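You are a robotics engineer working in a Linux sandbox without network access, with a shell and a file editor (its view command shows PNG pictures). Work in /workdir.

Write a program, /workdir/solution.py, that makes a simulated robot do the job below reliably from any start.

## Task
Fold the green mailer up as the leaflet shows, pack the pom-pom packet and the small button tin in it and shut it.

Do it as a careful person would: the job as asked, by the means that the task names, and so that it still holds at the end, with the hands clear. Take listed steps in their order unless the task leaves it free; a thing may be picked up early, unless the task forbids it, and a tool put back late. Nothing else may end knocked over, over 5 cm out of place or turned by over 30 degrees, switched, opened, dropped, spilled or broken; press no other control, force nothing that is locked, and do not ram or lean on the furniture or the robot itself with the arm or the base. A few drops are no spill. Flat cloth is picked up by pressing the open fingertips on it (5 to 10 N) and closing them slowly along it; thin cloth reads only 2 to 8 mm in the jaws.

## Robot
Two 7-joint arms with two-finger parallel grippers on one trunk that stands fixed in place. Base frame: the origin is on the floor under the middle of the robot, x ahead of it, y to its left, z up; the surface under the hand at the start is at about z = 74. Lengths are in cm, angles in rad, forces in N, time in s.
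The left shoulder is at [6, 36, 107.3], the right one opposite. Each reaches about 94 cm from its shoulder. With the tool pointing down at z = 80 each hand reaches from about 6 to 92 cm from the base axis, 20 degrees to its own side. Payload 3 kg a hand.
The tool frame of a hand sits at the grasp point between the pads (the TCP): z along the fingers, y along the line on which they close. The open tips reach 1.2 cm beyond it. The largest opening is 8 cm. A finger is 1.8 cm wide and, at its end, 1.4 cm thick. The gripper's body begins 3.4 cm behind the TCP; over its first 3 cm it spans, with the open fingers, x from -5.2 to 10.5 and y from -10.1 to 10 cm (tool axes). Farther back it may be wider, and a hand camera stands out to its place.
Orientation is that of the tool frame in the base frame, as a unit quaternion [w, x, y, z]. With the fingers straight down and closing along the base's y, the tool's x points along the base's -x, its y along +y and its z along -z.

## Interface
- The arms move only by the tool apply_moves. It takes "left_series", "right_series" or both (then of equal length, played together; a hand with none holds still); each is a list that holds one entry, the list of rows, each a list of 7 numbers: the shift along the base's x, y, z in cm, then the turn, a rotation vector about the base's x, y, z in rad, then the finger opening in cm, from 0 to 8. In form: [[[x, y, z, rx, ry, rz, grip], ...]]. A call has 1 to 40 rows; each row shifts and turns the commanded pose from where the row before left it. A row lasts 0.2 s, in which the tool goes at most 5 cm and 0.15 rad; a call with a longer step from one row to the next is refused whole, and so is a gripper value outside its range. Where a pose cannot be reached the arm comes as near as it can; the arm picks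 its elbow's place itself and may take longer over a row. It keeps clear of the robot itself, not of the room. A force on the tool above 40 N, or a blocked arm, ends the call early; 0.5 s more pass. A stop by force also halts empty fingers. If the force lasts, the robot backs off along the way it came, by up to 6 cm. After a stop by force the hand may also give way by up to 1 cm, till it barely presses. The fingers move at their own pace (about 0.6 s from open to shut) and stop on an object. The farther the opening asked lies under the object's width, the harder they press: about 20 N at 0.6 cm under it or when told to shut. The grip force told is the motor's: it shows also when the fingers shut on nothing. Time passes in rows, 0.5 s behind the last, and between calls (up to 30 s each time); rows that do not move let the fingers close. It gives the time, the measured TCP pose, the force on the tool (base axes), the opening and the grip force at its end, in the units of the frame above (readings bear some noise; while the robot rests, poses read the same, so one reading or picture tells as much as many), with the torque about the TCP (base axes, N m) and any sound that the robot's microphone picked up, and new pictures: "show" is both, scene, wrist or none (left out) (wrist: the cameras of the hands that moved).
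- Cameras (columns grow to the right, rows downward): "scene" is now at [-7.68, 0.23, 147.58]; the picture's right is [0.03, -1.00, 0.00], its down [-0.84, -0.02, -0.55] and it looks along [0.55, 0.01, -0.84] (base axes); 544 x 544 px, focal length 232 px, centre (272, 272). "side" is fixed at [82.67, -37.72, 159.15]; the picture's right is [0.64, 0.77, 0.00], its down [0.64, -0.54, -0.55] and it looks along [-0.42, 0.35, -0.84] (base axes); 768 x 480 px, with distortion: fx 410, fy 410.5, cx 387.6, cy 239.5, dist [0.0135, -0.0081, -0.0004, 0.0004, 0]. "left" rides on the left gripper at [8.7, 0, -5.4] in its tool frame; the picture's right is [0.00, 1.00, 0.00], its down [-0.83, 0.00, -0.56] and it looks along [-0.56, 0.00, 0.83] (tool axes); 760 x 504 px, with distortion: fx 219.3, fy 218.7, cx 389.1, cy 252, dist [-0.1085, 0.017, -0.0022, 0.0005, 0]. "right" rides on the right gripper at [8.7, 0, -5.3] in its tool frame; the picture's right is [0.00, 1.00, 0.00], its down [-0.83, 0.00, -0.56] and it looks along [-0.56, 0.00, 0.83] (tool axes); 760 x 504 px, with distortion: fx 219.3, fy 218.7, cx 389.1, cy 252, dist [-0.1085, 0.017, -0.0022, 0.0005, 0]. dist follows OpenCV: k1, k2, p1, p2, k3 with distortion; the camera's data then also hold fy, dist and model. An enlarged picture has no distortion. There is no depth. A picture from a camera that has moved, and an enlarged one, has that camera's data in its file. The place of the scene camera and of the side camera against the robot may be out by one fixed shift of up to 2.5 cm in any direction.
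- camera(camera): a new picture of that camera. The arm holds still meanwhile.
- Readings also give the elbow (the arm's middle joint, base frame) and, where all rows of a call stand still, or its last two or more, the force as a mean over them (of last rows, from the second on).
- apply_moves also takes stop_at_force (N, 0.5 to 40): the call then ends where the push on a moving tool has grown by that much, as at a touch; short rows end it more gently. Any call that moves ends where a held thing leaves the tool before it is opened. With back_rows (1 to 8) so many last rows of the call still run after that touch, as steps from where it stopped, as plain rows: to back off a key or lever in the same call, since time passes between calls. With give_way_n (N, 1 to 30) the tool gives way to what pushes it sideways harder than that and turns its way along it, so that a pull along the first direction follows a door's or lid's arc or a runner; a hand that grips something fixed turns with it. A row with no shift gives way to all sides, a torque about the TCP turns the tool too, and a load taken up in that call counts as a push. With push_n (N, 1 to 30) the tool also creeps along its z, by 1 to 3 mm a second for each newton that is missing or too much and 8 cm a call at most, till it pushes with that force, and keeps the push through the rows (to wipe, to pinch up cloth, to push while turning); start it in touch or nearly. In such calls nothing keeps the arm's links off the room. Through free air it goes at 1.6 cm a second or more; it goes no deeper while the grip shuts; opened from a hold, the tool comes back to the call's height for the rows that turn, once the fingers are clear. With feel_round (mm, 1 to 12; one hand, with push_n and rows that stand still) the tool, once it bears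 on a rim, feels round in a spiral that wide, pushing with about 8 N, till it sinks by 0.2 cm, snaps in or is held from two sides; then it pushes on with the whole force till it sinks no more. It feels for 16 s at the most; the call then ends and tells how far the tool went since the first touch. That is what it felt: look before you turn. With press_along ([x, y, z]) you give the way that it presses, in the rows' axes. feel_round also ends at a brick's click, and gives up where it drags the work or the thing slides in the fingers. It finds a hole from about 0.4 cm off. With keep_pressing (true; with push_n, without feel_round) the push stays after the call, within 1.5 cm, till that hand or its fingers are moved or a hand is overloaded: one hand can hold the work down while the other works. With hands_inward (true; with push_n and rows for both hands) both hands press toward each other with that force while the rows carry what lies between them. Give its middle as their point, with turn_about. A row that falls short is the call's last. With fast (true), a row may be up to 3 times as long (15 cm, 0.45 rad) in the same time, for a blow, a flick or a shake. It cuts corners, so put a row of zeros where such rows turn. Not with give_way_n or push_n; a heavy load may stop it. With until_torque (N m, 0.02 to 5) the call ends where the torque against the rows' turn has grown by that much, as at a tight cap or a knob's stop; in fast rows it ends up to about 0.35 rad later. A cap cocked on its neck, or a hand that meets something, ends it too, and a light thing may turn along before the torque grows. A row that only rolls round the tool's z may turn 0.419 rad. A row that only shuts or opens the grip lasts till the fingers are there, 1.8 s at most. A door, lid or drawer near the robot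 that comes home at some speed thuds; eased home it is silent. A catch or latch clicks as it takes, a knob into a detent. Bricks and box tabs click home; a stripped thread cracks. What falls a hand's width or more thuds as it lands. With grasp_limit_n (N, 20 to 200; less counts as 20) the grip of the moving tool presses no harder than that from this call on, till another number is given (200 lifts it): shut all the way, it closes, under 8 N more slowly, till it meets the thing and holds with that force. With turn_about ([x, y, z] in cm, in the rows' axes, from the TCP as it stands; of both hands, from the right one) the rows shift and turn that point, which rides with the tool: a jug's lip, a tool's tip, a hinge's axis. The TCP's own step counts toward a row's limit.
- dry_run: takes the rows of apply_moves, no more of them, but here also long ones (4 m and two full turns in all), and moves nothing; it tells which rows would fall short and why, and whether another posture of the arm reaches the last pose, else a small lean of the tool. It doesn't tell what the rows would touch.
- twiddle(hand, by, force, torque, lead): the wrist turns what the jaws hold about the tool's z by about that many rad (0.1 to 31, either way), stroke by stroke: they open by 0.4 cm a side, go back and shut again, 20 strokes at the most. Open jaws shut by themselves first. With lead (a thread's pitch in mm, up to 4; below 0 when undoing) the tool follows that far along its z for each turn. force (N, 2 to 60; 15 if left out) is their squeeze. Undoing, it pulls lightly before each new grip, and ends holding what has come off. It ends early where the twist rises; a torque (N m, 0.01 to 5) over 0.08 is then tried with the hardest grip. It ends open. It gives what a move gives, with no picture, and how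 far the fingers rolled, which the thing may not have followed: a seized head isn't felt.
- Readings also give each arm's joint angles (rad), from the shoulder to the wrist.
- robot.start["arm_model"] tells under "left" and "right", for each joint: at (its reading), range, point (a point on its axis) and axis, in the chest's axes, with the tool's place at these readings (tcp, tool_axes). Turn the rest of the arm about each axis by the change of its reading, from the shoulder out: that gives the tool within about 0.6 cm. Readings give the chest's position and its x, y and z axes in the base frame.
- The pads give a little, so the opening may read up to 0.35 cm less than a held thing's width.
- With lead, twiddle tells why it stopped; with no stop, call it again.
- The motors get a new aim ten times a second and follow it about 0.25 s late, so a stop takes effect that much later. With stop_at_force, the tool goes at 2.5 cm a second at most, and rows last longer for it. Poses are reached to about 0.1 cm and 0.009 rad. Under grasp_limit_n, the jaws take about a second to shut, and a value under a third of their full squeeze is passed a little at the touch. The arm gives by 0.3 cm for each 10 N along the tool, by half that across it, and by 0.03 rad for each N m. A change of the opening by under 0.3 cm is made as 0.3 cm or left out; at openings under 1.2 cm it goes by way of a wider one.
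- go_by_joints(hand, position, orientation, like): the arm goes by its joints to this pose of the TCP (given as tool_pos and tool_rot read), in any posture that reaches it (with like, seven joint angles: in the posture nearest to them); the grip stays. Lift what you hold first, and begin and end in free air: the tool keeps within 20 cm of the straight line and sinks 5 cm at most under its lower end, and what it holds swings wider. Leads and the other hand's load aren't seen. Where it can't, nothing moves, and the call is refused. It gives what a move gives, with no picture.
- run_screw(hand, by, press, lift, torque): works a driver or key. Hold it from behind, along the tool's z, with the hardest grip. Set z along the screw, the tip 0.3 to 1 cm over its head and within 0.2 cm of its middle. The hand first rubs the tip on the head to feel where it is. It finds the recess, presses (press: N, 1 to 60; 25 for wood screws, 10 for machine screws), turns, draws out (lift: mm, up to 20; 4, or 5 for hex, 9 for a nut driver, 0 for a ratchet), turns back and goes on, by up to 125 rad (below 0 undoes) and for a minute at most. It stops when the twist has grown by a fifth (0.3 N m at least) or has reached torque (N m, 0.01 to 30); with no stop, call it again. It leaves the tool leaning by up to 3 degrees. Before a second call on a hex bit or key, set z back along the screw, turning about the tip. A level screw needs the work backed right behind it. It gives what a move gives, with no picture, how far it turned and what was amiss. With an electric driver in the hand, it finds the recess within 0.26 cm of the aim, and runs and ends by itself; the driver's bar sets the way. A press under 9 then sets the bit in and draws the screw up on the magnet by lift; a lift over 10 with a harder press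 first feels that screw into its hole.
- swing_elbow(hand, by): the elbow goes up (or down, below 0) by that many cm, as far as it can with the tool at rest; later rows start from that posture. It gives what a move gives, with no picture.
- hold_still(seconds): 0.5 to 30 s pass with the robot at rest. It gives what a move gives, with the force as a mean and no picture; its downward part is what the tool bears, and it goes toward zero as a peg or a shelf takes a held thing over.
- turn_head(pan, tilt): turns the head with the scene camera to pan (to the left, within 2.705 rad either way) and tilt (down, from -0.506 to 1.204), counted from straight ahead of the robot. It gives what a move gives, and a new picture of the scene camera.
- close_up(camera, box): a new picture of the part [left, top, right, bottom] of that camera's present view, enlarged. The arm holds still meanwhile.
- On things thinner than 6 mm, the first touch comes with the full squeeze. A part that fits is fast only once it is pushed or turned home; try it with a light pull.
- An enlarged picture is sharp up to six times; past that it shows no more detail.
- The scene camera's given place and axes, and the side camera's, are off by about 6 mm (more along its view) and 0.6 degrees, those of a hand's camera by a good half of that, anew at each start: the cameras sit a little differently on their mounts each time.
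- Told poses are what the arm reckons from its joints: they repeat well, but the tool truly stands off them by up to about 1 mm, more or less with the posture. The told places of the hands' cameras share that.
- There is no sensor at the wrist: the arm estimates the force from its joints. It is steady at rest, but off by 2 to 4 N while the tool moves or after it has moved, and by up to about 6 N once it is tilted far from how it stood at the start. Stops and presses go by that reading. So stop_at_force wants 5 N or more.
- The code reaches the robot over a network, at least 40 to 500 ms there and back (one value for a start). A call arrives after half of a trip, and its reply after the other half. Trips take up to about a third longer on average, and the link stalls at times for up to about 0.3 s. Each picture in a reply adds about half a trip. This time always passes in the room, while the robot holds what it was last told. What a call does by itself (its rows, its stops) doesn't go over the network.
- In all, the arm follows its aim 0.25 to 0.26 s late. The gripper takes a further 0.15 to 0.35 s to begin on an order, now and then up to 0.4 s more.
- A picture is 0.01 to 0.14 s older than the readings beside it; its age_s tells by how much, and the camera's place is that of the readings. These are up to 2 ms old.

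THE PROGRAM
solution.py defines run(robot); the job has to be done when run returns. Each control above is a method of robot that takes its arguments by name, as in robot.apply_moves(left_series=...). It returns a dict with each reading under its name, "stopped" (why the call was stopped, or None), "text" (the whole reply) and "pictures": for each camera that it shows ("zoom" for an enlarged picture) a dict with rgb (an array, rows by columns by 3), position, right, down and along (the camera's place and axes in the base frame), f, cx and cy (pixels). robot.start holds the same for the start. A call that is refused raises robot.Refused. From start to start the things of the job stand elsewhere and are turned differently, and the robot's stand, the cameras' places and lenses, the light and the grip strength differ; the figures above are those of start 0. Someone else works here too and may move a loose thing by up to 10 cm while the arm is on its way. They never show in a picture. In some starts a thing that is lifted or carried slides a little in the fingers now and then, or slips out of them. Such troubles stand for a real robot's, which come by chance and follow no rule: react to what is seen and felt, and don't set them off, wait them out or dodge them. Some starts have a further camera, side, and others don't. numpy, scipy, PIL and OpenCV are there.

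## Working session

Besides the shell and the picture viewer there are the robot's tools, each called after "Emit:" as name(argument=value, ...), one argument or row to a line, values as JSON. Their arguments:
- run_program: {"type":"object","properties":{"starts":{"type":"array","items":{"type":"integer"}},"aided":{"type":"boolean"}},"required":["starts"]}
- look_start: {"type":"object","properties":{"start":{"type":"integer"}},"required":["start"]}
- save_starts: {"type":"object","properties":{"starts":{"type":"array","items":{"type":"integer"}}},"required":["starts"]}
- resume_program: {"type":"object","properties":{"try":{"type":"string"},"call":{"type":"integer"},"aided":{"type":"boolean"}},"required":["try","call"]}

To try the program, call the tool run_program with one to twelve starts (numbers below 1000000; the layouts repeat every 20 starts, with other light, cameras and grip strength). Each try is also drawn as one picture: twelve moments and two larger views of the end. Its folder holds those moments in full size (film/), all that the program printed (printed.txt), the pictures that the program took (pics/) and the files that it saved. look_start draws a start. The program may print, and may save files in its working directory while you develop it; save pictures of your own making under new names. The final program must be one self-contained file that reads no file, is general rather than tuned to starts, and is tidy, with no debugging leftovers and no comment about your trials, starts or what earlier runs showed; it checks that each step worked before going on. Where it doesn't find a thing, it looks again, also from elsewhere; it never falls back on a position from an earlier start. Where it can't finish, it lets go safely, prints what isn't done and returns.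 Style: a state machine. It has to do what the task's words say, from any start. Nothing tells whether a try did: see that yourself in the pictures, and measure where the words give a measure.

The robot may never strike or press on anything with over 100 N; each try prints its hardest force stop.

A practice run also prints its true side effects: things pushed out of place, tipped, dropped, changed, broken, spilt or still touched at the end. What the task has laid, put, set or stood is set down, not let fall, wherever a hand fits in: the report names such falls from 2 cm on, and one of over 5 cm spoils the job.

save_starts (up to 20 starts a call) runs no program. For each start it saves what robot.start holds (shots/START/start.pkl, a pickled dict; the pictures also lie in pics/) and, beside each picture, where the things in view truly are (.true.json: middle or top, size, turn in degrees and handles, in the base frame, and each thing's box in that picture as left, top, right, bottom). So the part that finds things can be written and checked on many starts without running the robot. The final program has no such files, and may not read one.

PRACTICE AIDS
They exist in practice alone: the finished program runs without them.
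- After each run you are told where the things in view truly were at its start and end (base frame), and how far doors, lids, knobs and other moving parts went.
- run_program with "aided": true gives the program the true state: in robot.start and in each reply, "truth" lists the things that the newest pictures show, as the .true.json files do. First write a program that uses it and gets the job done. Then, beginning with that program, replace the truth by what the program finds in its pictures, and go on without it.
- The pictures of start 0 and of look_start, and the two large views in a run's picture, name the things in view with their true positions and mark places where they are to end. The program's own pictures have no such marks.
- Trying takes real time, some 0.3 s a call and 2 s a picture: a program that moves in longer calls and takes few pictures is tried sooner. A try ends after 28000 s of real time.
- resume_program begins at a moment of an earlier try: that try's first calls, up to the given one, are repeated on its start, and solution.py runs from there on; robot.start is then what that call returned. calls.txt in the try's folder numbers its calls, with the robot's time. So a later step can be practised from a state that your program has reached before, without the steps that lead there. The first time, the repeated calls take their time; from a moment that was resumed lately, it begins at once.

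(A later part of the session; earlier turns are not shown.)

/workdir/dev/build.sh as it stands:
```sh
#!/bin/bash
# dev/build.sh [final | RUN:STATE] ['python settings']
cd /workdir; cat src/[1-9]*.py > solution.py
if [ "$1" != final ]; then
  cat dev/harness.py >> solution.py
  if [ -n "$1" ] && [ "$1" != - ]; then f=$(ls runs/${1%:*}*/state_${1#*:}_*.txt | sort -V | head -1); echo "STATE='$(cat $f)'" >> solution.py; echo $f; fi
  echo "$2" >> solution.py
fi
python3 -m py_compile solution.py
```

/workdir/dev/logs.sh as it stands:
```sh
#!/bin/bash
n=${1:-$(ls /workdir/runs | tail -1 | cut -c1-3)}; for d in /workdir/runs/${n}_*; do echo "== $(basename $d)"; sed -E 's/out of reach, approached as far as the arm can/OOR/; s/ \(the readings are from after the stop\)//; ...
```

```bash
cd /workdir; dev/logs.sh 095 | grep -v "^[0-9]* \[" | cut -c1-200; grep -n "^[0-9]* \[" runs/095_start107/log.txt | cut -c1-200
```

```text
== 095_start101
  #96 NOTE right hand OOR: row 4 (row 4: the arm would meet the robot's body; short by 0.6 cm and 0.0 rad)
  #291 STOP stopped in row 5 (right hand): the held thing left the tool
  #293 STOP stopped in row 5 (right hand): the held thing left the tool
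  #298 STOP stopped in row 5 (right hand): the held thing left the tool
  #301 NOTE heard: click, click
  #339 STOP stopped in row 3 (left hand): the held thing left the tool
  #352 NOTE heard: click, click
   held: in box [0.15 3.01] 0 [0.07 2.98 1.2 ]
   held: in box [ 0.25 -3.31] -71 [-0.06 -3.25  1.2 ]
    side view q0.59 (52.7,0.4,0.5) lid~86 back 88
    side view q0.98 (52.2,0.1,0.7) lid~98 flap~90 back 88
The mailer is folded, packed and shut.
== 095_start107
  #135 STOP stopped in row 16 (left hand): the force on the tool passed its limit at 40 N (the readings are from after the push:1414 hover:637 move:567
  #393 STOP stopped in row 3 (right hand): the held thing left the tool
  #399 NOTE heard: click, click
  #460 NOTE heard: click, click
   held: in box [0.07 3.24] 0 [-0.11  2.97  1.2 ]
   held: in box [ 0.32 -3.41] -87 [ 0.52 -3.18  1.2 ]
    side view q0.39 (53.3,0.5,1.9) lid~99 back 88
    side view q0.97 (52.7,0.9,2.7) lid~98 flap~90 back 88
The mailer is folded, packed and shut.
== 095_start110
  #322 NOTE heard: click, click
  #359 STOP stopped in row 2 (left hand): the held thing left the tool
  #363 NOTE heard: click, click
   held: in box [0.03 2.88] 0 [-0.01  2.85  1.2 ]
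   held: in box [-0.54 -3.49] -76 [-0.53 -3.19  1.2 ]
  #534 STOP stopped in row 3 (left hand): the held thing left the tool
    side view q0.99 (52.6,0.8,1.6) lid~103 back 88
    side view q0.99 (52.9,0.6,1.2) lid~98 flap~90 back 88
The mailer is folded, packed and shut.
== 095_start115
  #288 NOTE heard: click, click
  #342 NOTE heard: click, click
   held: in box [0.18 2.41] 0 [0.76 2.83 1.2 ]
   held: in box [-0.42 -3.01] -76 [-0.19 -3.17  1.2 ]
    side view q1.00 (52.4,0.9,1.0) lid~102 back 88
    side view q0.98 (52.7,0.7,1.1) lid~98 flap~90 back 88
The mailer is folded, packed and shut.
1:0 [0] find the mailer t=21 F3 e38 m26l4 (49.5,13.1,-71.1) err(0.1,0.1,-0.1)  Table(z=74.0, edge=28.299999999999947, far=74.29999999999995)
2:1 [13] make room for the blank t=74 F4 e38 m25r4 (49.5,13.1,-71.1) err(0.1,0.1,-0.1)  
4:2 [52] square the blank t=343 F5 e35 m7l4 (36.7,-1.9,5.0) err(-0.1,0.2,-0.0)  
5:3 [192] make room for the hands t=343 F0 e0 m999 (36.7,-1.9,5.0) err(-0.1,0.2,-0.0)  
6:4 [194] raise the front wall t=398 F25 e37 m12r4 (36.8,-2.0,5.6) err(-0.1,0.2,-0.4) front=88 Lfe=-19 Rfe=-19 ~88 
7:5 [216] loosen the back wall t=473 F18 e34 m18r4 (42.6,0.0,-0.2) err(0.2,0.1,-0.2) back=28 front=90 Lfe=-19 Rfe=-19 ~28 ~92 
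8:6 [255] raise the back wall t=535 F26 e37 m15l4 (42.2,-0.1,-1.3) err(0.2,0.1,-0.3) back=89 front=85 Lbe=-19 Rbe=-19 Lfe=-19 ~91 ~84 
9:7 [280] bring the mailer within ea t=563 F2 e34 m15l4 (52.1,-0.0,-0.0) err(0.1,0.1,-0.0) back=86 front=88 Lbe=-19 Rbe=-19 Lfe=-19 Rfe=-19 ~87 ~88 
10:8 [296] turn in the right back ear t=608 F17 e34 m26l4 (52.1,-0.0,-0.3) err(0.1,0.1,-0.3) back=70 front=88 Lbe=-19 Lfe=-19 Rfe=-19 ~70 ~89 ~93 
11:9 [316] turn in the right front ea t=634 F4 e36 m26r4 (52.2,0.0,0.0) err(0.2,0.1,0.0) back=71 front=78 Lbe=-18 Lfe=-19 ~71 ~79 ~81 
12:10 [325] turn in the left back ear t=682 F16 e36 m26l4 (52.0,0.1,0.4) err(0.1,0.2,0.4) back=68 front=78 Rbe=93 Lfe=-19 Rfe=81 ~68 ~80 ~91 
13:11 [346] turn in the left front ear t=709 F3 e35 m26l4 (52.1,0.0,0.2) err(0.1,0.1,0.2) back=68 front=78 Rbe=93 Rfe=81 ~68 ~80 ~81 
14:12 [355] raise the right outer wall t=776 F5 e36 m26l4 (52.3,0.3,0.1) err(0.2,0.2,0.1) back=83 front=90 Lbe=90 Rbe=92 Lfe=81 Rfe=86 Ro=44 ~84 ~44 
17:13 [383] lock the right inner wall t=826 F9 e36 m22r4 (52.3,0.3,0.6) err(0.2,0.1,0.6) back=88 front=88 Lbe=90 Rbe=90 Lfe=81 Rfe=90 Ro=90 Rt=81 Ri=99 ~89 
18:14 [408] raise the left outer wall t=866 F7 e33 m26l4 (52.5,0.3,1.2) err(0.2,0.1,0.2) back=88 front=90 Lbe=89 Rbe=90 Lfe=86 Rfe=90 Lo=45 Ro=90 Rt=81 Ri=99 ~89 ~45 
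20:15 [426] lock the left inner wall t=956 F24 e34 m22l4 (52.8,0.6,1.4) err(0.3,0.1,0.4) back=89 front=90 Lbe=90 Lfe=90 Rfe=90 Lo=90 Ro=90 Lt=81 Rt=81 Li=99 Ri=98 ~89 
21:16 [470] level the right wall's top t=977 F20 e34 m26l4 (52.7,0.6,1.3) err(0.2,0.1,0.3) back=89 front=90 Lbe=90 Lfe=90 Rfe=90 Lo=90 Ro=90 Lt=81 Rt=91 Li=99 Ri=88 ~89 
22:17 [484] level the left wall's top t=999 F18 e34 m26l4 (52.7,0.6,1.5) err(0.2,0.1,0.5) back=89 front=90 Lbe=90 Lfe=90 Rfe=90 Lo=90 Ro=90 Lt=88 Rt=91 Li=91 Ri=88 ~89 
24:18 [498] pack the pom-pom packet t=1035 F4 e34 m26l4 (52.7,0.6,1.5) err(0.2,0.0,0.5) back=89 front=90 Lbe=90 Lfe=90 Rfe=90 Lo=90 Ro=90 Lt=88 Rt=91 Li=91 Ri=88 
26:19 [525] pack the button tin t=1069 F2 e36 m26l4 (52.7,0.7,1.4) err(0.2,0.3,0.4) back=89 front=90 Lbe=90 Lfe=90 Rfe=90 Lo=90 Ro=90 Lt=88 Rt=91 Li=91 Ri=88 
27:20 [552] fold the right wing t=1112 F3 e34 m23l4 (52.8,0.7,2.1) err(0.2,0.1,0.1) back=89 front=90 Lbe=90 Lfe=90 Rfe=90 Lo=90 Lt=88 Rt=91 Li=92 Ri=88 ~1 ~93 
28:21 [569] fold the left wing t=1162 F4 e35 m20r5 (52.8,0.8,2.0) err(0.2,0.1,0.0) Rw=93 back=89 front=90 Rbe=90 Lfe=90 Rfe=90 Ro=90 Lt=87 Rt=91 Li=92 Ri=89 ~2 ~93 
29:22 [589] fold the tuck flap t=1191 F6 e28 m26l4 (52.8,0.8,2.2) err(0.3,0.1,0.2) Rw=93 lid=-21 back=89 front=90 Rbe=90 Lfe=90 Rfe=90 Ro=90 Lt=87 Rt=91 Li=92 Ri=89 ~-18 
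32:23 [601] shut the lid t=1289 F15 e36 m25r4 (52.7,0.9,2.7) err(0.2,0.2,0.7) Lw=93 Rw=92 back=91 front=89 Lbe=90 Rbe=90 Lfe=90 Rfe=90 Lo=90 Ro=90 Lt=87 Rt=92 Li=92 Ri=88 ~98 ~90 
```

```bash
cd /workdir; sed -n 128,142p runs/095_start107/calls.txt | cut -c1-260; grep -h "passed its limit" runs/0[89]*/log.txt | cut -c1-200
```

```text
128 215.9 s apply_moves
129 216.9 s apply_moves
130 218.2 s apply_moves
131 220.0 s go_by_joints
132 220.2 s close_up
133 222.5 s apply_moves
134 224.3 s apply_moves
135 228.1 s apply_moves
136 229.2 s apply_moves
137 230.5 s apply_moves
138 231.3 s apply_moves
139 232.2 s apply_moves
140 233.1 s apply_moves
141 241.5 s apply_moves
142 242.6 s apply_moves
  #114 STOP stopped in row 8 (left hand): the force on the tool passed its limit at 40 N (the readings are from after the  push:1384 hover:627 move:557
  #135 STOP stopped in row 16 (left hand): the force on the tool passed its limit at 40 N (the readings are from after the push:1414 hover:637 move:567
```

```bash
cd /workdir; dev/build.sh final; cp solution.py /tmp/final_c.py; rm -rf /tmp/src_096; cp -r src /tmp/src_096; python3 -m pyflakes solution.py 2>/dev/null; wc -l solution.py
```

```text
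1574 solution.py
```

Emit:
run_program(
  starts=[140,141,142,143,144,145,146,147,148,149,150,151],
)

```text
start 140: the program ran to its end; ended at 1278 s after 549 calls; force stops 0; side effects: none; picture: runs/096_start140/film.png
truly, at the start (base frame, cm): green mailer middle [44.3, -0.1, 74.1], turned -133.0 degrees; pom-pom packet middle [39.4, 29.7, 74.9], turned -112.0 degrees; green mailer inside top [44.5, -0.4, 74.3], turned -133.0 degrees; small button tin middle [53.0, -28.9, 74.9], turned 17.0 degrees; green mailer tuck flap middle [63.0, -17.7, 74.1], turned to -0.0 degrees (shut 90.0, open 0.0); mailer leaflet middle [86.3, -12.8, 87.3], turned -90.0 degrees; green mailer lid middle [57.0, -12.1, 74.1], turned to -0.0 degrees (shut 90.0, open 0.0); green mailer right lid wing middle [49.8, -19.8, 74.1], turned to 0.0 degrees (shut 90.0, open 0.0); green mailer left front ear middle [45.8, 14.2, 74.1], turned to -0.0 degrees (shut 90.0, open 0.0); green mailer left wall top middle [55.2, 11.5, 74.1], turned to 0.0 degrees (shut 90.0, open 0.0); green mailer left inner wall middle [57.5, 14.0, 74.1], turned to 0.0 degrees (shut 90.0, open 0.0); green mailer left outer wall middle [52.8, 9.0, 74.1], turned to -0.0 degrees (shut 90.0, open 0.0); green mailer left lid wing middle [64.2, -4.4, 74.1], turned to 0.0 degrees (shut 90.0, open 0.0); green mailer back wall middle [50.7, -6.2, 74.1], turned to -0.0 degrees (shut 90.0, open 0.0); green mailer left back ear middle [58.4, 2.3, 74.1], turned to 0.0 degrees (shut 90.0, open 0.0); green mailer front wall middle [37.9, 5.9, 74.1], turned to 0.0 degrees (shut 90.0, open 0.0)
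truly, at the end (base frame, cm): green mailer middle [52.4, 0.4, 74.1], turned -86.0 degrees; pom-pom packet middle [52.4, 3.3, 75.2], turned -176.0 degrees; green mailer inside top [52.8, 0.4, 74.3], turned -86.0 degrees; small button tin middle [52.3, -2.6, 75.2], turned 21.0 degrees; green mailer left wall top middle [51.8, 9.4, 80.5], turned to 87.7 degrees (shut 90.0, open 0.0); green mailer right wall top middle [52.9, -8.6, 80.4], turned to 91.5 degrees (shut 90.0, open 0.0); green mailer left outer wall middle [51.8, 9.7, 77.3], turned to 89.6 degrees (shut 90.0, open 0.0); green mailer left front ear middle [48.6, 9.2, 77.2], turned to 89.5 degrees (shut 90.0, open 0.0); green mailer right front ear middle [49.7, -8.8, 77.2], turned to 89.5 degrees (shut 90.0, open 0.0); green mailer left inner wall middle [51.8, 9.0, 77.4], turned to 91.7 degrees (shut 90.0, open 0.0); green mailer left lid wing middle [52.0, 8.4, 77.9], turned to 93.5 degrees (shut 90.0, open 0.0); green mailer right outer wall middle [52.9, -9.0, 77.3], turned to 89.6 degrees (shut 90.0, open 0.0); green mailer left back ear middle [54.9, 9.6, 77.1], turned to 89.5 degrees (shut 90.0, open 0.0); green mailer right lid wing middle [53.0, -7.7, 77.9], turned to 92.6 degrees (shut 90.0, open 0.0); green mailer right inner wall middle [52.9, -8.3, 77.3], turned to 87.8 degrees (shut 90.0, open 0.0); green mailer right back ear middle [56.0, -8.4, 77.1], turned to 89.5 degrees (shut 90.0, open 0.0)
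truly, parts that move: green mailer tuck flap turns from 90 (shut) to 0 (open) degrees: -0 at the start, -0 to 114.2 on the way, 88.1 at the end; green mailer lid turns from 90 (shut) to 0 (open) degrees: -0 at the start, -39.7 to 91.5 on the way, 91.5 at the end; green mailer right lid wing turns from 90 (shut) to 0 (open) degrees: 0 at the start, 0 to 158.1 on the way, 92.6 at the end; green mailer left front ear turns from 90 (shut) to 0 (open) degrees: -0 at the start, -33.9 to 139.6 on the way, 89.5 at the end; green mailer left wall top turns from 90 (shut) to 0 (open) degrees: 0 at the start, -0.2 to 99.4 on the way, 87.7 at the end; green mailer left inner wall turns from 90 (shut) to 0 (open) degrees: 0 at the start, 0 to 111.5 on the way, 91.7 at the end; green mailer left outer wall turns from 90 (shut) to 0 (open) degrees: -0 at the start, -0.9 to 90.4 on the way, 89.6 at the end; green mailer left lid wing turns from 90 (shut) to 0 (open) degrees: 0 at the start, -3.3 to 159.4 on the way, 93.5 at the end
Trying to make room for the blank: the button tin isn't under the hand
The mailer is folded, packed and shut.

start 141: the program ran to its end; ended at 1112 s after 555 calls; force stops 0; side effects: none; picture: runs/096_start141/film.png
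truly, at the start (base frame, cm): green mailer middle [39.3, 3.2, 74.1], turned -61.0 degrees; pom-pom packet middle [45.2, 46.1, 74.9], turned -170.0 degrees; green mailer inside top [39.7, 3.4, 74.3], turned -61.0 degrees; small button tin middle [37.2, -24.9, 74.9], turned 80.0 degrees; green mailer right inner wall middle [48.8, -13.7, 74.1], turned to 0.0 degrees (shut 90.0, open 0.0); green mailer right wall top middle [47.2, -10.7, 74.1], turned to 0.0 degrees (shut 90.0, open 0.0); green mailer right outer wall middle [45.5, -7.7, 74.1], turned to -0.0 degrees (shut 90.0, open 0.0); green mailer right back ear middle [52.5, -2.6, 74.1], turned to 0.0 degrees (shut 90.0, open 0.0); green mailer right front ear middle [37.4, -11.0, 74.1], turned to -0.0 degrees (shut 90.0, open 0.0); green mailer right lid wing middle [59.7, 2.6, 74.1], turned to 0.0 degrees (shut 90.0, open 0.0); green mailer back wall middle [47.0, 7.5, 74.1], turned to -0.0 degrees (shut 90.0, open 0.0); end board middle [45.5, 60.3, 79.1], turned -90.0 degrees; green mailer front wall middle [31.7, -1.1, 74.1], turned to 0.0 degrees (shut 90.0, open 0.0); green mailer lid middle [54.6, 11.7, 74.1], turned to -0.0 degrees (shut 90.0, open 0.0); green mailer left lid wing middle [49.5, 20.9, 74.1], turned to 0.0 degrees (shut 90.0, open 0.0); mailer leaflet middle [80.6, 6.8, 87.3], turned -91.0 degrees
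truly, at the end (base frame, cm): green mailer middle [52.0, 0.5, 74.1], turned -85.0 degrees; pom-pom packet middle [51.6, 3.3, 75.2], turned -175.0 degrees; green mailer inside top [52.4, 0.5, 74.3], turned -85.0 degrees; small button tin middle [52.0, -2.5, 75.2], turned 84.0 degrees; green mailer left wall top middle [51.2, 9.5, 80.4], turned to 91.0 degrees (shut 90.0, open 0.0); green mailer right wall top middle [52.7, -8.5, 80.5], turned to 89.8 degrees (shut 90.0, open 0.0); green mailer left outer wall middle [51.2, 9.8, 77.3], turned to 89.6 degrees (shut 90.0, open 0.0); green mailer left front ear middle [48.0, 9.2, 77.2], turned to 89.5 degrees (shut 90.0, open 0.0); green mailer left lid wing middle [51.4, 8.6, 77.9], turned to 92.3 degrees (shut 90.0, open 0.0); green mailer left inner wall middle [51.2, 9.1, 77.3], turned to 88.4 degrees (shut 90.0, open 0.0); green mailer right front ear middle [49.6, -8.8, 77.2], turned to 89.5 degrees (shut 90.0, open 0.0); green mailer left back ear middle [54.3, 9.7, 77.1], turned to 89.5 degrees (shut 90.0, open 0.0); green mailer right outer wall middle [52.8, -8.8, 77.3], turned to 89.6 degrees (shut 90.0, open 0.0); green mailer right lid wing middle [52.8, -7.6, 77.9], turned to 90.7 degrees (shut 90.0, open 0.0); green mailer right inner wall middle [52.7, -8.1, 77.4], turned to 89.6 degrees (shut 90.0, open 0.0); green mailer right back ear middle [55.8, -8.2, 77.1], turned to 89.5 degrees (shut 90.0, open 0.0)
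truly, parts that move: green mailer right inner wall turns from 90 (shut) to 0 (open) degrees: 0 at the start, -0.1 to 111 on the way, 89.6 at the end; green mailer right wall top turns from 90 (shut) to 0 (open) degrees: 0 at the start, -0.2 to 99.4 on the way, 89.8 at the end; green mailer right outer wall turns from 90 (shut) to 0 (open) degrees: -0 at the start, -0.2 to 90.4 on the way, 89.6 at the end; green mailer right back ear turns from 90 (shut) to 0 (open) degrees: 0 at the start, -44.4 to 158.9 on the way, 89.5 at the end; green mailer right front ear turns from 90 (shut) to 0 (open) degrees: -0 at the start, -42.3 to 139.1 on the way, 89.5 at the end; green mailer right lid wing turns from 90 (shut) to 0 (open) degrees: 0 at the start, 0 to 155.6 on the way, 90.7 at the end; green mailer back wall turns from 90 (shut) to 0 (open) degrees: -0 at the start, -0 to 152.4 on the way, 91 at the end; green mailer front wall turns from 90 (shut) to 0 (open) degrees: 0 at the start, 0 to 150.4 on the way, 89.2 at the end
The mailer is folded, packed and shut.

start 142: the program ran to its end; ended at 1239 s after 540 calls; force stops 0; side effects: none; picture: runs/096_start142/film.png
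truly, at the start (base frame, cm): green mailer middle [49.3, 6.8, 74.1], turned -38.0 degrees; pom-pom packet middle [41.4, 33.7, 74.9], turned 85.0 degrees; green mailer inside top [49.5, 7.1, 74.3], turned -38.0 degrees; small button tin middle [42.7, -17.1, 74.9], turned -135.0 degrees; green mailer right inner wall middle [64.6, -5.2, 74.1], turned to 0.0 degrees (shut 90.0, open 0.0); green mailer left lid wing middle [51.8, 27.0, 74.1], turned to 0.0 degrees (shut 90.0, open 0.0); green mailer right wall top middle [61.9, -3.1, 74.1], turned to 0.0 degrees (shut 90.0, open 0.0); green mailer right front ear middle [53.0, -7.1, 74.1], turned to -0.0 degrees (shut 90.0, open 0.0); green mailer tuck flap middle [65.2, 27.0, 74.1], turned to -0.0 degrees (shut 90.0, open 0.0); green mailer right outer wall middle [59.1, -0.9, 74.1], turned to -0.0 degrees (shut 90.0, open 0.0); green mailer lid middle [60.1, 20.5, 74.1], turned to -0.0 degrees (shut 90.0, open 0.0); green mailer left back ear middle [45.6, 20.7, 74.1], turned to 0.0 degrees (shut 90.0, open 0.0); green mailer right back ear middle [63.7, 6.5, 74.1], turned to 0.0 degrees (shut 90.0, open 0.0); green mailer back wall middle [54.7, 13.7, 74.1], turned to -0.0 degrees (shut 90.0, open 0.0); end board middle [55.5, 65.3, 79.1], turned -90.0 degrees; green mailer front wall middle [43.9, -0.1, 74.1], turned to 0.0 degrees (shut 90.0, open 0.0)
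truly, at the end (base frame, cm): green mailer middle [52.2, 0.2, 74.1], turned -87.0 degrees; pom-pom packet middle [52.1, 3.1, 75.2], turned 3.0 degrees; green mailer inside top [52.6, 0.2, 74.3], turned -87.0 degrees; small button tin middle [52.5, -2.8, 75.2], turned -133.0 degrees; green mailer left wall top middle [51.8, 9.2, 80.5], turned to 89.0 degrees (shut 90.0, open 0.0); green mailer right wall top middle [52.7, -8.8, 80.5], turned to 89.6 degrees (shut 90.0, open 0.0); green mailer left outer wall middle [51.8, 9.5, 77.3], turned to 89.6 degrees (shut 90.0, open 0.0); green mailer left front ear middle [48.6, 9.0, 77.2], turned to 89.5 degrees (shut 90.0, open 0.0); green mailer right front ear middle [49.5, -9.0, 77.2], turned to 89.5 degrees (shut 90.0, open 0.0); green mailer right outer wall middle [52.7, -9.2, 77.3], turned to 89.6 degrees (shut 90.0, open 0.0); green mailer left lid wing middle [52.0, 8.4, 77.9], turned to 90.5 degrees (shut 90.0, open 0.0); green mailer left inner wall middle [51.8, 8.8, 77.4], turned to 90.3 degrees (shut 90.0, open 0.0); green mailer right lid wing middle [52.8, -8.0, 77.9], turned to 91.2 degrees (shut 90.0, open 0.0); green mailer right inner wall middle [52.7, -8.5, 77.4], turned to 89.8 degrees (shut 90.0, open 0.0); green mailer left back ear middle [54.9, 9.3, 77.1], turned to 89.5 degrees (shut 90.0, open 0.0); green mailer right back ear middle [55.8, -8.7, 77.1], turned to 89.5 degrees (shut 90.0, open 0.0)
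truly, parts that move: green mailer right inner wall turns from 90 (shut) to 0 (open) degrees: 0 at the start, 0 to 111.8 on the way, 89.8 at the end; green mailer left lid wing turns from 90 (shut) to 0 (open) degrees: 0 at the start, -3 to 154.5 on the way, 90.5 at the end; green mailer right wall top turns from 90 (shut) to 0 (open) degrees: 0 at the start, -0.2 to 99.4 on the way, 89.6 at the end; green mailer right front ear turns from 90 (shut) to 0 (open) degrees: -0 at the start, -41 to 139.2 on the way, 89.5 at the end; green mailer tuck flap turns from 90 (shut) to 0 (open) degrees: -0 at the start, -0 to 115.1 on the way, 88.1 at the end; green mailer right outer wall turns from 90 (shut) to 0 (open) degrees: -0 at the start, -0.2 to 90.4 on the way, 89.6 at the end; green mailer lid turns from 90 (shut) to 0 (open) degrees: -0 at the start, -40 to 91.5 on the way, 91.5 at the end; green mailer left back ear turns from 90 (shut) to 0 (open) degrees: 0 at the start, -48 to 155 on the way, 89.5 at the end
The mailer is folded, packed and shut.

start 143: the program ran to its end; ended at 1121 s after 545 calls; force stops 0; side effects: none; picture: runs/096_start143/film.png
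truly, at the start (base frame, cm): green mailer middle [49.6, 15.6, 74.1], turned -44.0 degrees; pom-pom packet middle [50.7, 44.8, 74.9], turned 9.0 degrees; green mailer inside top [49.8, 15.9, 74.3], turned -44.0 degrees; small button tin middle [55.6, -27.8, 74.9], turned 137.0 degrees; green mailer left lid wing middle [54.1, 35.5, 74.1], turned to 0.0 degrees (shut 90.0, open 0.0); green mailer left back ear middle [47.3, 29.8, 74.1], turned to 0.0 degrees (shut 90.0, open 0.0); green mailer right front ear middle [51.8, 1.4, 74.1], turned to -0.0 degrees (shut 90.0, open 0.0); green mailer lid middle [61.7, 28.2, 74.1], turned to -0.0 degrees (shut 90.0, open 0.0); green mailer back wall middle [55.7, 22.0, 74.1], turned to -0.0 degrees (shut 90.0, open 0.0); green mailer left outer wall middle [40.6, 24.3, 74.1], turned to -0.0 degrees (shut 90.0, open 0.0); green mailer left wall top middle [38.0, 26.7, 74.1], turned to 0.0 degrees (shut 90.0, open 0.0); green mailer front wall middle [43.5, 9.3, 74.1], turned to 0.0 degrees (shut 90.0, open 0.0); green mailer right outer wall middle [58.6, 6.9, 74.1], turned to -0.0 degrees (shut 90.0, open 0.0); green mailer right wall top middle [61.1, 4.5, 74.1], turned to 0.0 degrees (shut 90.0, open 0.0); green mailer left inner wall middle [35.6, 29.1, 74.1], turned to 0.0 degrees (shut 90.0, open 0.0); green mailer tuck flap middle [67.4, 34.1, 74.1], turned to -0.0 degrees (shut 90.0, open 0.0)
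truly, at the end (base frame, cm): green mailer middle [52.2, -0.2, 74.1], turned -86.0 degrees; pom-pom packet middle [52.4, 2.9, 75.2], turned 2.0 degrees; green mailer inside top [52.6, -0.2, 74.3], turned -86.0 degrees; small button tin middle [52.5, -3.1, 75.2], turned 138.0 degrees; green mailer right wall top middle [52.8, -9.2, 80.5], turned to 87.9 degrees (shut 90.0, open 0.0); green mailer left wall top middle [51.6, 8.8, 80.5], turned to 89.2 degrees (shut 90.0, open 0.0); green mailer right front ear middle [49.6, -9.4, 77.2], turned to 89.5 degrees (shut 90.0, open 0.0); green mailer right outer wall middle [52.8, -9.6, 77.3], turned to 89.6 degrees (shut 90.0, open 0.0); green mailer left outer wall middle [51.6, 9.1, 77.3], turned to 89.6 degrees (shut 90.0, open 0.0); green mailer left front ear middle [48.5, 8.6, 77.2], turned to 89.5 degrees (shut 90.0, open 0.0); green mailer right inner wall middle [52.8, -8.9, 77.4], turned to 91.4 degrees (shut 90.0, open 0.0); green mailer right lid wing middle [52.9, -8.3, 77.9], turned to 92.9 degrees (shut 90.0, open 0.0); green mailer left lid wing middle [51.8, 7.9, 77.9], turned to 91.7 degrees (shut 90.0, open 0.0); green mailer left inner wall middle [51.7, 8.4, 77.4], turned to 90.1 degrees (shut 90.0, open 0.0); green mailer left back ear middle [54.7, 9.0, 77.1], turned to 89.5 degrees (shut 90.0, open 0.0); green mailer right back ear middle [55.9, -9.0, 77.1], turned to 89.5 degrees (shut 90.0, open 0.0)
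truly, parts that move: green mailer left lid wing turns from 90 (shut) to 0 (open) degrees: 0 at the start, -2.5 to 157.1 on the way, 91.7 at the end; green mailer left back ear turns from 90 (shut) to 0 (open) degrees: 0 at the start, -42.3 to 153.5 on the way, 89.5 at the end; green mailer right front ear turns from 90 (shut) to 0 (open) degrees: -0 at the start, -42.1 to 137.6 on the way, 89.5 at the end; green mailer lid turns from 90 (shut) to 0 (open) degrees: -0 at the start, -40.1 to 91.5 on the way, 91.5 at the end; green mailer back wall turns from 90 (shut) to 0 (open) degrees: -0 at the start, -0 to 151.9 on the way, 90.9 at the end; green mailer left outer wall turns from 90 (shut) to 0 (open) degrees: -0 at the start, -1 to 90.4 on the way, 89.6 at the end; green mailer left wall top turns from 90 (shut) to 0 (open) degrees: 0 at the start, -0.2 to 99.6 on the way, 89.2 at the end; green mailer front wall turns from 90 (shut) to 0 (open) degrees: 0 at the start, 0 to 150.4 on the way, 89.3 at the end
The mailer is folded, packed and shut.

start 144: the program ran to its end; ended at 1168 s after 611 calls; force stops 0; side effects: none; picture: runs/096_start144/film.png
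truly, at the start (base frame, cm): green mailer middle [62.1, 2.3, 74.1], turned 54.0 degrees; pom-pom packet middle [64.1, 29.1, 74.9], turned -32.0 degrees; green mailer inside top [61.8, 2.5, 74.3], turned 54.0 degrees; small button tin middle [64.0, -24.5, 74.9], turned -9.0 degrees; green mailer left front ear middle [62.4, -12.1, 74.1], turned to -0.0 degrees (shut 90.0, open 0.0); green mailer left inner wall middle [50.7, -13.5, 74.1], turned to 0.0 degrees (shut 90.0, open 0.0); green mailer left wall top middle [52.7, -10.7, 74.1], turned to 0.0 degrees (shut 90.0, open 0.0); green mailer left outer wall middle [54.8, -7.9, 74.1], turned to -0.0 degrees (shut 90.0, open 0.0); green mailer right lid wing middle [54.1, 21.1, 74.1], turned to 0.0 degrees (shut 90.0, open 0.0); green mailer front wall middle [69.2, -2.9, 74.1], turned to 0.0 degrees (shut 90.0, open 0.0); green mailer right back ear middle [61.8, 16.7, 74.1], turned to 0.0 degrees (shut 90.0, open 0.0); green mailer lid middle [48.0, 12.5, 74.1], turned to -0.0 degrees (shut 90.0, open 0.0); green mailer tuck flap middle [41.3, 17.3, 74.1], turned to -0.0 degrees (shut 90.0, open 0.0); green mailer left back ear middle [48.4, -2.0, 74.1], turned to 0.0 degrees (shut 90.0, open 0.0); green mailer back wall middle [55.0, 7.4, 74.1], turned to -0.0 degrees (shut 90.0, open 0.0); green mailer right outer wall middle [69.4, 12.4, 74.1], turned to -0.0 degrees (shut 90.0, open 0.0)
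truly, at the end (base frame, cm): green mailer middle [52.0, 0.1, 74.1], turned -88.0 degrees; pom-pom packet middle [52.2, 2.9, 75.2], turned 2.0 degrees; green mailer inside top [52.4, 0.1, 74.3], turned -88.0 degrees; small button tin middle [52.5, -2.9, 75.2], turned -7.0 degrees; green mailer left wall top middle [51.7, 9.1, 80.4], turned to 91.3 degrees (shut 90.0, open 0.0); green mailer right wall top middle [52.4, -8.9, 80.5], turned to 89.1 degrees (shut 90.0, open 0.0); green mailer left outer wall middle [51.6, 9.5, 77.3], turned to 89.6 degrees (shut 90.0, open 0.0); green mailer left front ear middle [48.5, 9.0, 77.2], turned to 89.5 degrees (shut 90.0, open 0.0); green mailer right front ear middle [49.2, -9.0, 77.2], turned to 89.5 degrees (shut 90.0, open 0.0); green mailer right outer wall middle [52.4, -9.2, 77.3], turned to 89.6 degrees (shut 90.0, open 0.0); green mailer left lid wing middle [51.8, 8.2, 77.9], turned to 92.2 degrees (shut 90.0, open 0.0); green mailer left inner wall middle [51.7, 8.8, 77.3], turned to 88.0 degrees (shut 90.0, open 0.0); green mailer right inner wall middle [52.4, -8.5, 77.4], turned to 90.3 degrees (shut 90.0, open 0.0); green mailer right lid wing middle [52.5, -7.9, 77.9], turned to 93.3 degrees (shut 90.0, open 0.0); green mailer left back ear middle [54.8, 9.3, 77.1], turned to 89.5 degrees (shut 90.0, open 0.0); green mailer right back ear middle [55.5, -8.7, 77.1], turned to 89.5 degrees (shut 90.0, open 0.0)
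truly, parts that move: green mailer left front ear turns from 90 (shut) to 0 (open) degrees: -0 at the start, -32 to 141.4 on the way, 89.5 at the end; green mailer left inner wall turns from 90 (shut) to 0 (open) degrees: 0 at the start, 0 to 111 on the way, 88 at the end; green mailer left wall top turns from 90 (shut) to 0 (open) degrees: 0 at the start, -0.2 to 99.6 on the way, 91.3 at the end; green mailer left outer wall turns from 90 (shut) to 0 (open) degrees: -0 at the start, -0.9 to 90.4 on the way, 89.6 at the end; green mailer right lid wing turns from 90 (shut) to 0 (open) degrees: 0 at the start, 0 to 160.1 on the way, 93.3 at the end; green mailer front wall turns from 90 (shut) to 0 (open) degrees: 0 at the start, 0 to 148 on the way, 89.3 at the end; green mailer right back ear turns from 90 (shut) to 0 (open) degrees: 0 at the start, -42.1 to 157 on the way, 89.5 at the end; green mailer lid turns from 90 (shut) to 0 (open) degrees: -0 at the start, -40 to 91.5 on the way, 91.5 at the end
The mailer is folded, packed and shut.

start 145: the program ran to its end; ended at 1033 s after 523 calls; force stops 0; side effects: none; picture: runs/096_start145/film.png
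truly, at the start (base frame, cm): green mailer middle [50.7, 2.2, 74.1], turned -99.0 degrees; pom-pom packet middle [71.7, 39.4, 74.9], turned -65.0 degrees; green mailer inside top [51.0, 2.1, 74.3], turned -99.0 degrees; small button tin middle [50.3, -29.6, 74.9], turned 24.0 degrees; green mailer right wall top middle [48.1, -13.6, 74.1], turned to 0.0 degrees (shut 90.0, open 0.0); green mailer right inner wall middle [47.5, -17.0, 74.1], turned to 0.0 degrees (shut 90.0, open 0.0); green mailer right outer wall middle [48.6, -10.2, 74.1], turned to -0.0 degrees (shut 90.0, open 0.0); green mailer right back ear middle [57.4, -10.6, 74.1], turned to 0.0 degrees (shut 90.0, open 0.0); green mailer right front ear middle [40.3, -7.8, 74.1], turned to -0.0 degrees (shut 90.0, open 0.0); green mailer left inner wall middle [53.8, 21.3, 74.1], turned to 0.0 degrees (shut 90.0, open 0.0); green mailer right lid wing middle [66.2, -11.0, 74.1], turned to 0.0 degrees (shut 90.0, open 0.0); green mailer left wall top middle [53.2, 18.0, 74.1], turned to 0.0 degrees (shut 90.0, open 0.0); green mailer back wall middle [59.4, 0.8, 74.1], turned to -0.0 degrees (shut 90.0, open 0.0); green mailer front wall middle [42.0, 3.6, 74.1], turned to 0.0 degrees (shut 90.0, open 0.0); end board middle [60.5, 55.3, 79.1], turned -90.0 degrees; green mailer left outer wall middle [52.7, 14.5, 74.1], turned to -0.0 degrees (shut 90.0, open 0.0)
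truly, at the end (base frame, cm): green mailer middle [52.4, -0.4, 74.1], turned -88.0 degrees; pom-pom packet middle [52.4, 2.4, 75.2], turned 1.0 degrees; green mailer inside top [52.8, -0.4, 74.3], turned -88.0 degrees; small button tin middle [52.5, -3.4, 75.2], turned 24.0 degrees; green mailer right wall top middle [52.6, -9.4, 80.5], turned to 89.6 degrees (shut 90.0, open 0.0); green mailer left wall top middle [52.1, 8.6, 80.4], turned to 91.3 degrees (shut 90.0, open 0.0); green mailer right front ear middle [49.4, -9.5, 77.2], turned to 89.5 degrees (shut 90.0, open 0.0); green mailer right outer wall middle [52.6, -9.8, 77.3], turned to 89.6 degrees (shut 90.0, open 0.0); green mailer right lid wing middle [52.7, -8.5, 77.9], turned to 92.4 degrees (shut 90.0, open 0.0); green mailer left outer wall middle [52.1, 8.9, 77.3], turned to 89.6 degrees (shut 90.0, open 0.0); green mailer right inner wall middle [52.6, -9.0, 77.4], turned to 89.8 degrees (shut 90.0, open 0.0); green mailer left front ear middle [48.9, 8.5, 77.2], turned to 89.5 degrees (shut 90.0, open 0.0); green mailer left lid wing middle [52.3, 7.7, 77.9], turned to 93.1 degrees (shut 90.0, open 0.0); green mailer left inner wall middle [52.1, 8.2, 77.3], turned to 88.1 degrees (shut 90.0, open 0.0); green mailer right back ear middle [55.7, -9.3, 77.1], turned to 89.5 degrees (shut 90.0, open 0.0); green mailer left back ear middle [55.2, 8.7, 77.1], turned to 89.5 degrees (shut 90.0, open 0.0)
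truly, parts that move: green mailer right wall top turns from 90 (shut) to 0 (open) degrees: 0 at the start, -0.1 to 99 on the way, 89.6 at the end; green mailer right inner wall turns from 90 (shut) to 0 (open) degrees: 0 at the start, 0 to 110.1 on the way, 89.8 at the end; green mailer right outer wall turns from 90 (shut) to 0 (open) degrees: -0 at the start, -0.1 to 90.4 on the way, 89.6 at the end; green mailer right back ear turns from 90 (shut) to 0 (open) degrees: 0 at the start, -39 to 159.6 on the way, 89.5 at the end; green mailer right front ear turns from 90 (shut) to 0 (open) degrees: -0 at the start, -41.5 to 137.8 on the way, 89.5 at the end; green mailer left inner wall turns from 90 (shut) to 0 (open) degrees: 0 at the start, 0 to 110.6 on the way, 88.1 at the end; green mailer right lid wing turns from 90 (shut) to 0 (open) degrees: 0 at the start, 0 to 158.5 on the way, 92.4 at the end; green mailer left wall top turns from 90 (shut) to 0 (open) degrees: 0 at the start, -0.2 to 99.6 on the way, 91.3 at the end
The mailer is folded, packed and shut.

start 146: the program ran to its end; ended at 1018 s after 534 calls; force stops 0; side effects: none; picture: runs/096_start146/film.png
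truly, at the start (base frame, cm): green mailer middle [51.9, -11.8, 74.1], turned -9.0 degrees; pom-pom packet middle [61.2, 23.7, 74.9], turned 44.0 degrees; green mailer inside top [51.9, -11.5, 74.3], turned -9.0 degrees; small button tin middle [44.7, -28.3, 74.9], turned -164.0 degrees; green mailer tuck flap middle [55.7, 13.6, 74.1], turned to -0.0 degrees (shut 90.0, open 0.0); green mailer lid middle [54.5, 5.4, 74.1], turned to -0.0 degrees (shut 90.0, open 0.0); green mailer left lid wing middle [44.1, 7.0, 74.1], turned to 0.0 degrees (shut 90.0, open 0.0); green mailer right lid wing middle [64.9, 3.9, 74.1], turned to 0.0 degrees (shut 90.0, open 0.0); green mailer back wall middle [53.2, -3.1, 74.1], turned to -0.0 degrees (shut 90.0, open 0.0); green mailer left back ear middle [41.8, -1.6, 74.1], turned to 0.0 degrees (shut 90.0, open 0.0); green mailer right back ear middle [64.5, -5.0, 74.1], turned to 0.0 degrees (shut 90.0, open 0.0); green mailer front wall middle [50.6, -20.5, 74.1], turned to 0.0 degrees (shut 90.0, open 0.0); green mailer right front ear middle [61.9, -22.1, 74.1], turned to -0.0 degrees (shut 90.0, open 0.0); green mailer left outer wall middle [39.5, -10.0, 74.1], turned to -0.0 degrees (shut 90.0, open 0.0); green mailer left front ear middle [39.2, -18.7, 74.1], turned to -0.0 degrees (shut 90.0, open 0.0); green mailer left wall top middle [36.1, -9.5, 74.1], turned to -0.0 degrees (shut 90.0, open 0.0)
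truly, at the end (base frame, cm): green mailer middle [52.3, -0.1, 74.1], turned -89.0 degrees; pom-pom packet middle [52.5, 2.6, 75.2], turned 1.0 degrees; green mailer inside top [52.7, -0.1, 74.3], turned -89.0 degrees; small button tin middle [52.4, -2.9, 75.2], turned -164.0 degrees; green mailer right wall top middle [52.4, -9.1, 80.5], turned to 89.0 degrees (shut 90.0, open 0.0); green mailer left wall top middle [52.2, 8.9, 80.5], turned to 86.9 degrees (shut 90.0, open 0.0); green mailer right front ear middle [49.3, -9.2, 77.2], turned to 89.5 degrees (shut 90.0, open 0.0); green mailer right outer wall middle [52.4, -9.5, 77.3], turned to 89.6 degrees (shut 90.0, open 0.0); green mailer left outer wall middle [52.1, 9.2, 77.3], turned to 89.6 degrees (shut 90.0, open 0.0); green mailer left front ear middle [49.0, 8.8, 77.2], turned to 89.5 degrees (shut 90.0, open 0.0); green mailer right lid wing middle [52.5, -8.2, 77.9], turned to 92.0 degrees (shut 90.0, open 0.0); green mailer right inner wall middle [52.4, -8.8, 77.4], turned to 90.4 degrees (shut 90.0, open 0.0); green mailer left lid wing middle [52.3, 8.0, 77.9], turned to 90.7 degrees (shut 90.0, open 0.0); green mailer left inner wall middle [52.2, 8.5, 77.4], turned to 92.4 degrees (shut 90.0, open 0.0); green mailer right back ear middle [55.5, -9.1, 77.1], turned to 89.5 degrees (shut 90.0, open 0.0); green mailer left back ear middle [55.2, 8.9, 77.1], turned to 89.5 degrees (shut 90.0, open 0.0)
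truly, parts that move: green mailer tuck flap turns from 90 (shut) to 0 (open) degrees: -0 at the start, -0 to 114.1 on the way, 88.1 at the end; green mailer lid turns from 90 (shut) to 0 (open) degrees: -0 at the start, -40 to 91.5 on the way, 91.5 at the end; green mailer left lid wing turns from 90 (shut) to 0 (open) degrees: 0 at the start, -1.1 to 155.7 on the way, 90.7 at the end; green mailer right lid wing turns from 90 (shut) to 0 (open) degrees: 0 at the start, 0 to 157.9 on the way, 92 at the end; green mailer back wall turns from 90 (shut) to 0 (open) degrees: -0 at the start, -0 to 150.3 on the way, 90.9 at the end; green mailer left back ear turns from 90 (shut) to 0 (open) degrees: 0 at the start, -35.8 to 154.8 on the way, 89.5 at the end; green mailer right back ear turns from 90 (shut) to 0 (open) degrees: 0 at the start, -35.8 to 157.1 on the way, 89.5 at the end; green mailer front wall turns from 90 (shut) to 0 (open) degrees: 0 at the start, 0 to 148.8 on the way, 89.3 at the end
The mailer is folded, packed and shut.

start 147: the program ran to its end; ended at 1168 s after 618 calls; force stops 0; side effects: none; picture: runs/096_start147/film.png
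truly, at the start (base frame, cm): green mailer middle [49.4, 13.0, 74.1], turned -161.0 degrees; pom-pom packet middle [46.5, 32.6, 74.9], turned 130.0 degrees; green mailer inside top [49.6, 12.6, 74.3], turned -161.0 degrees; small button tin middle [39.8, -18.2, 74.9], turned -161.0 degrees; green mailer right lid wing middle [45.3, -7.0, 74.1], turned to 0.0 degrees (shut 90.0, open 0.0); green mailer lid middle [55.2, -3.5, 74.1], turned to -0.0 degrees (shut 90.0, open 0.0); green mailer right back ear middle [41.4, 1.0, 74.1], turned to 0.0 degrees (shut 90.0, open 0.0); green mailer back wall middle [52.3, 4.7, 74.1], turned to -0.0 degrees (shut 90.0, open 0.0); green mailer tuck flap middle [57.9, -11.3, 74.1], turned to -0.0 degrees (shut 90.0, open 0.0); green mailer right outer wall middle [37.6, 8.9, 74.1], turned to -0.0 degrees (shut 90.0, open 0.0); green mailer left lid wing middle [65.1, 0.0, 74.1], turned to 0.0 degrees (shut 90.0, open 0.0); green mailer right wall top middle [34.3, 7.7, 74.1], turned to -0.0 degrees (shut 90.0, open 0.0); green mailer left back ear middle [63.1, 8.6, 74.1], turned to 0.0 degrees (shut 90.0, open 0.0); green mailer right inner wall middle [31.1, 6.6, 74.1], turned to 0.0 degrees (shut 90.0, open 0.0); green mailer left front ear middle [57.4, 25.0, 74.1], turned to -0.0 degrees (shut 90.0, open 0.0); green mailer left outer wall middle [61.2, 17.1, 74.1], turned to -0.0 degrees (shut 90.0, open 0.0)
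truly, at the end (base frame, cm): green mailer middle [52.1, -0.2, 74.1], turned -89.0 degrees; pom-pom packet middle [52.0, 2.5, 75.2], turned -180.0 degrees; green mailer inside top [52.5, -0.2, 74.3], turned -89.0 degrees; small button tin middle [52.7, -3.2, 75.2], turned -160.0 degrees; green mailer right wall top middle [52.2, -9.2, 80.5], turned to 89.3 degrees (shut 90.0, open 0.0); green mailer left wall top middle [52.0, 8.8, 80.4], turned to 90.8 degrees (shut 90.0, open 0.0); green mailer right front ear middle [49.0, -9.3, 77.2], turned to 89.5 degrees (shut 90.0, open 0.0); green mailer right outer wall middle [52.2, -9.6, 77.3], turned to 89.6 degrees (shut 90.0, open 0.0); green mailer left outer wall middle [52.0, 9.1, 77.3], turned to 89.6 degrees (shut 90.0, open 0.0); green mailer left front ear middle [48.8, 8.8, 77.2], turned to 89.5 degrees (shut 90.0, open 0.0); green mailer right lid wing middle [52.3, -8.3, 77.9], turned to 91.9 degrees (shut 90.0, open 0.0); green mailer right inner wall middle [52.2, -8.9, 77.4], turned to 90.0 degrees (shut 90.0, open 0.0); green mailer left lid wing middle [52.1, 7.9, 77.9], turned to 91.2 degrees (shut 90.0, open 0.0); green mailer left inner wall middle [52.0, 8.4, 77.3], turned to 88.6 degrees (shut 90.0, open 0.0); green mailer right back ear middle [55.3, -9.2, 77.1], turned to 89.5 degrees (shut 90.0, open 0.0); green mailer left back ear middle [55.1, 8.8, 77.1], turned to 89.5 degrees (shut 90.0, open 0.0)
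truly, parts that move: green mailer right lid wing turns from 90 (shut) to 0 (open) degrees: 0 at the start, 0 to 157.7 on the way, 91.9 at the end; green mailer lid turns from 90 (shut) to 0 (open) degrees: -0 at the start, -39.8 to 91.5 on the way, 91.5 at the end; green mailer right back ear turns from 90 (shut) to 0 (open) degrees: 0 at the start, -40.4 to 158.6 on the way, 89.5 at the end; green mailer back wall turns from 90 (shut) to 0 (open) degrees: -0 at the start, -0 to 151.4 on the way, 90.9 at the end; green mailer tuck flap turns from 90 (shut) to 0 (open) degrees: -0 at the start, -0 to 116.5 on the way, 88.1 at the end; green mailer right outer wall turns from 90 (shut) to 0 (open) degrees: -0 at the start, -0.1 to 90.4 on the way, 89.6 at the end; green mailer left lid wing turns from 90 (shut) to 0 (open) degrees: 0 at the start, -1.7 to 156.5 on the way, 91.2 at the end; green mailer right wall top turns from 90 (shut) to 0 (open) degrees: -0 at the start, -0.1 to 99.3 on the way, 89.3 at the end
The mailer is folded, packed and shut.

start 148: the program ran to its end; ended at 1064 s after 542 calls; force stops 0; side effects: none; picture: runs/096_start148/film.png
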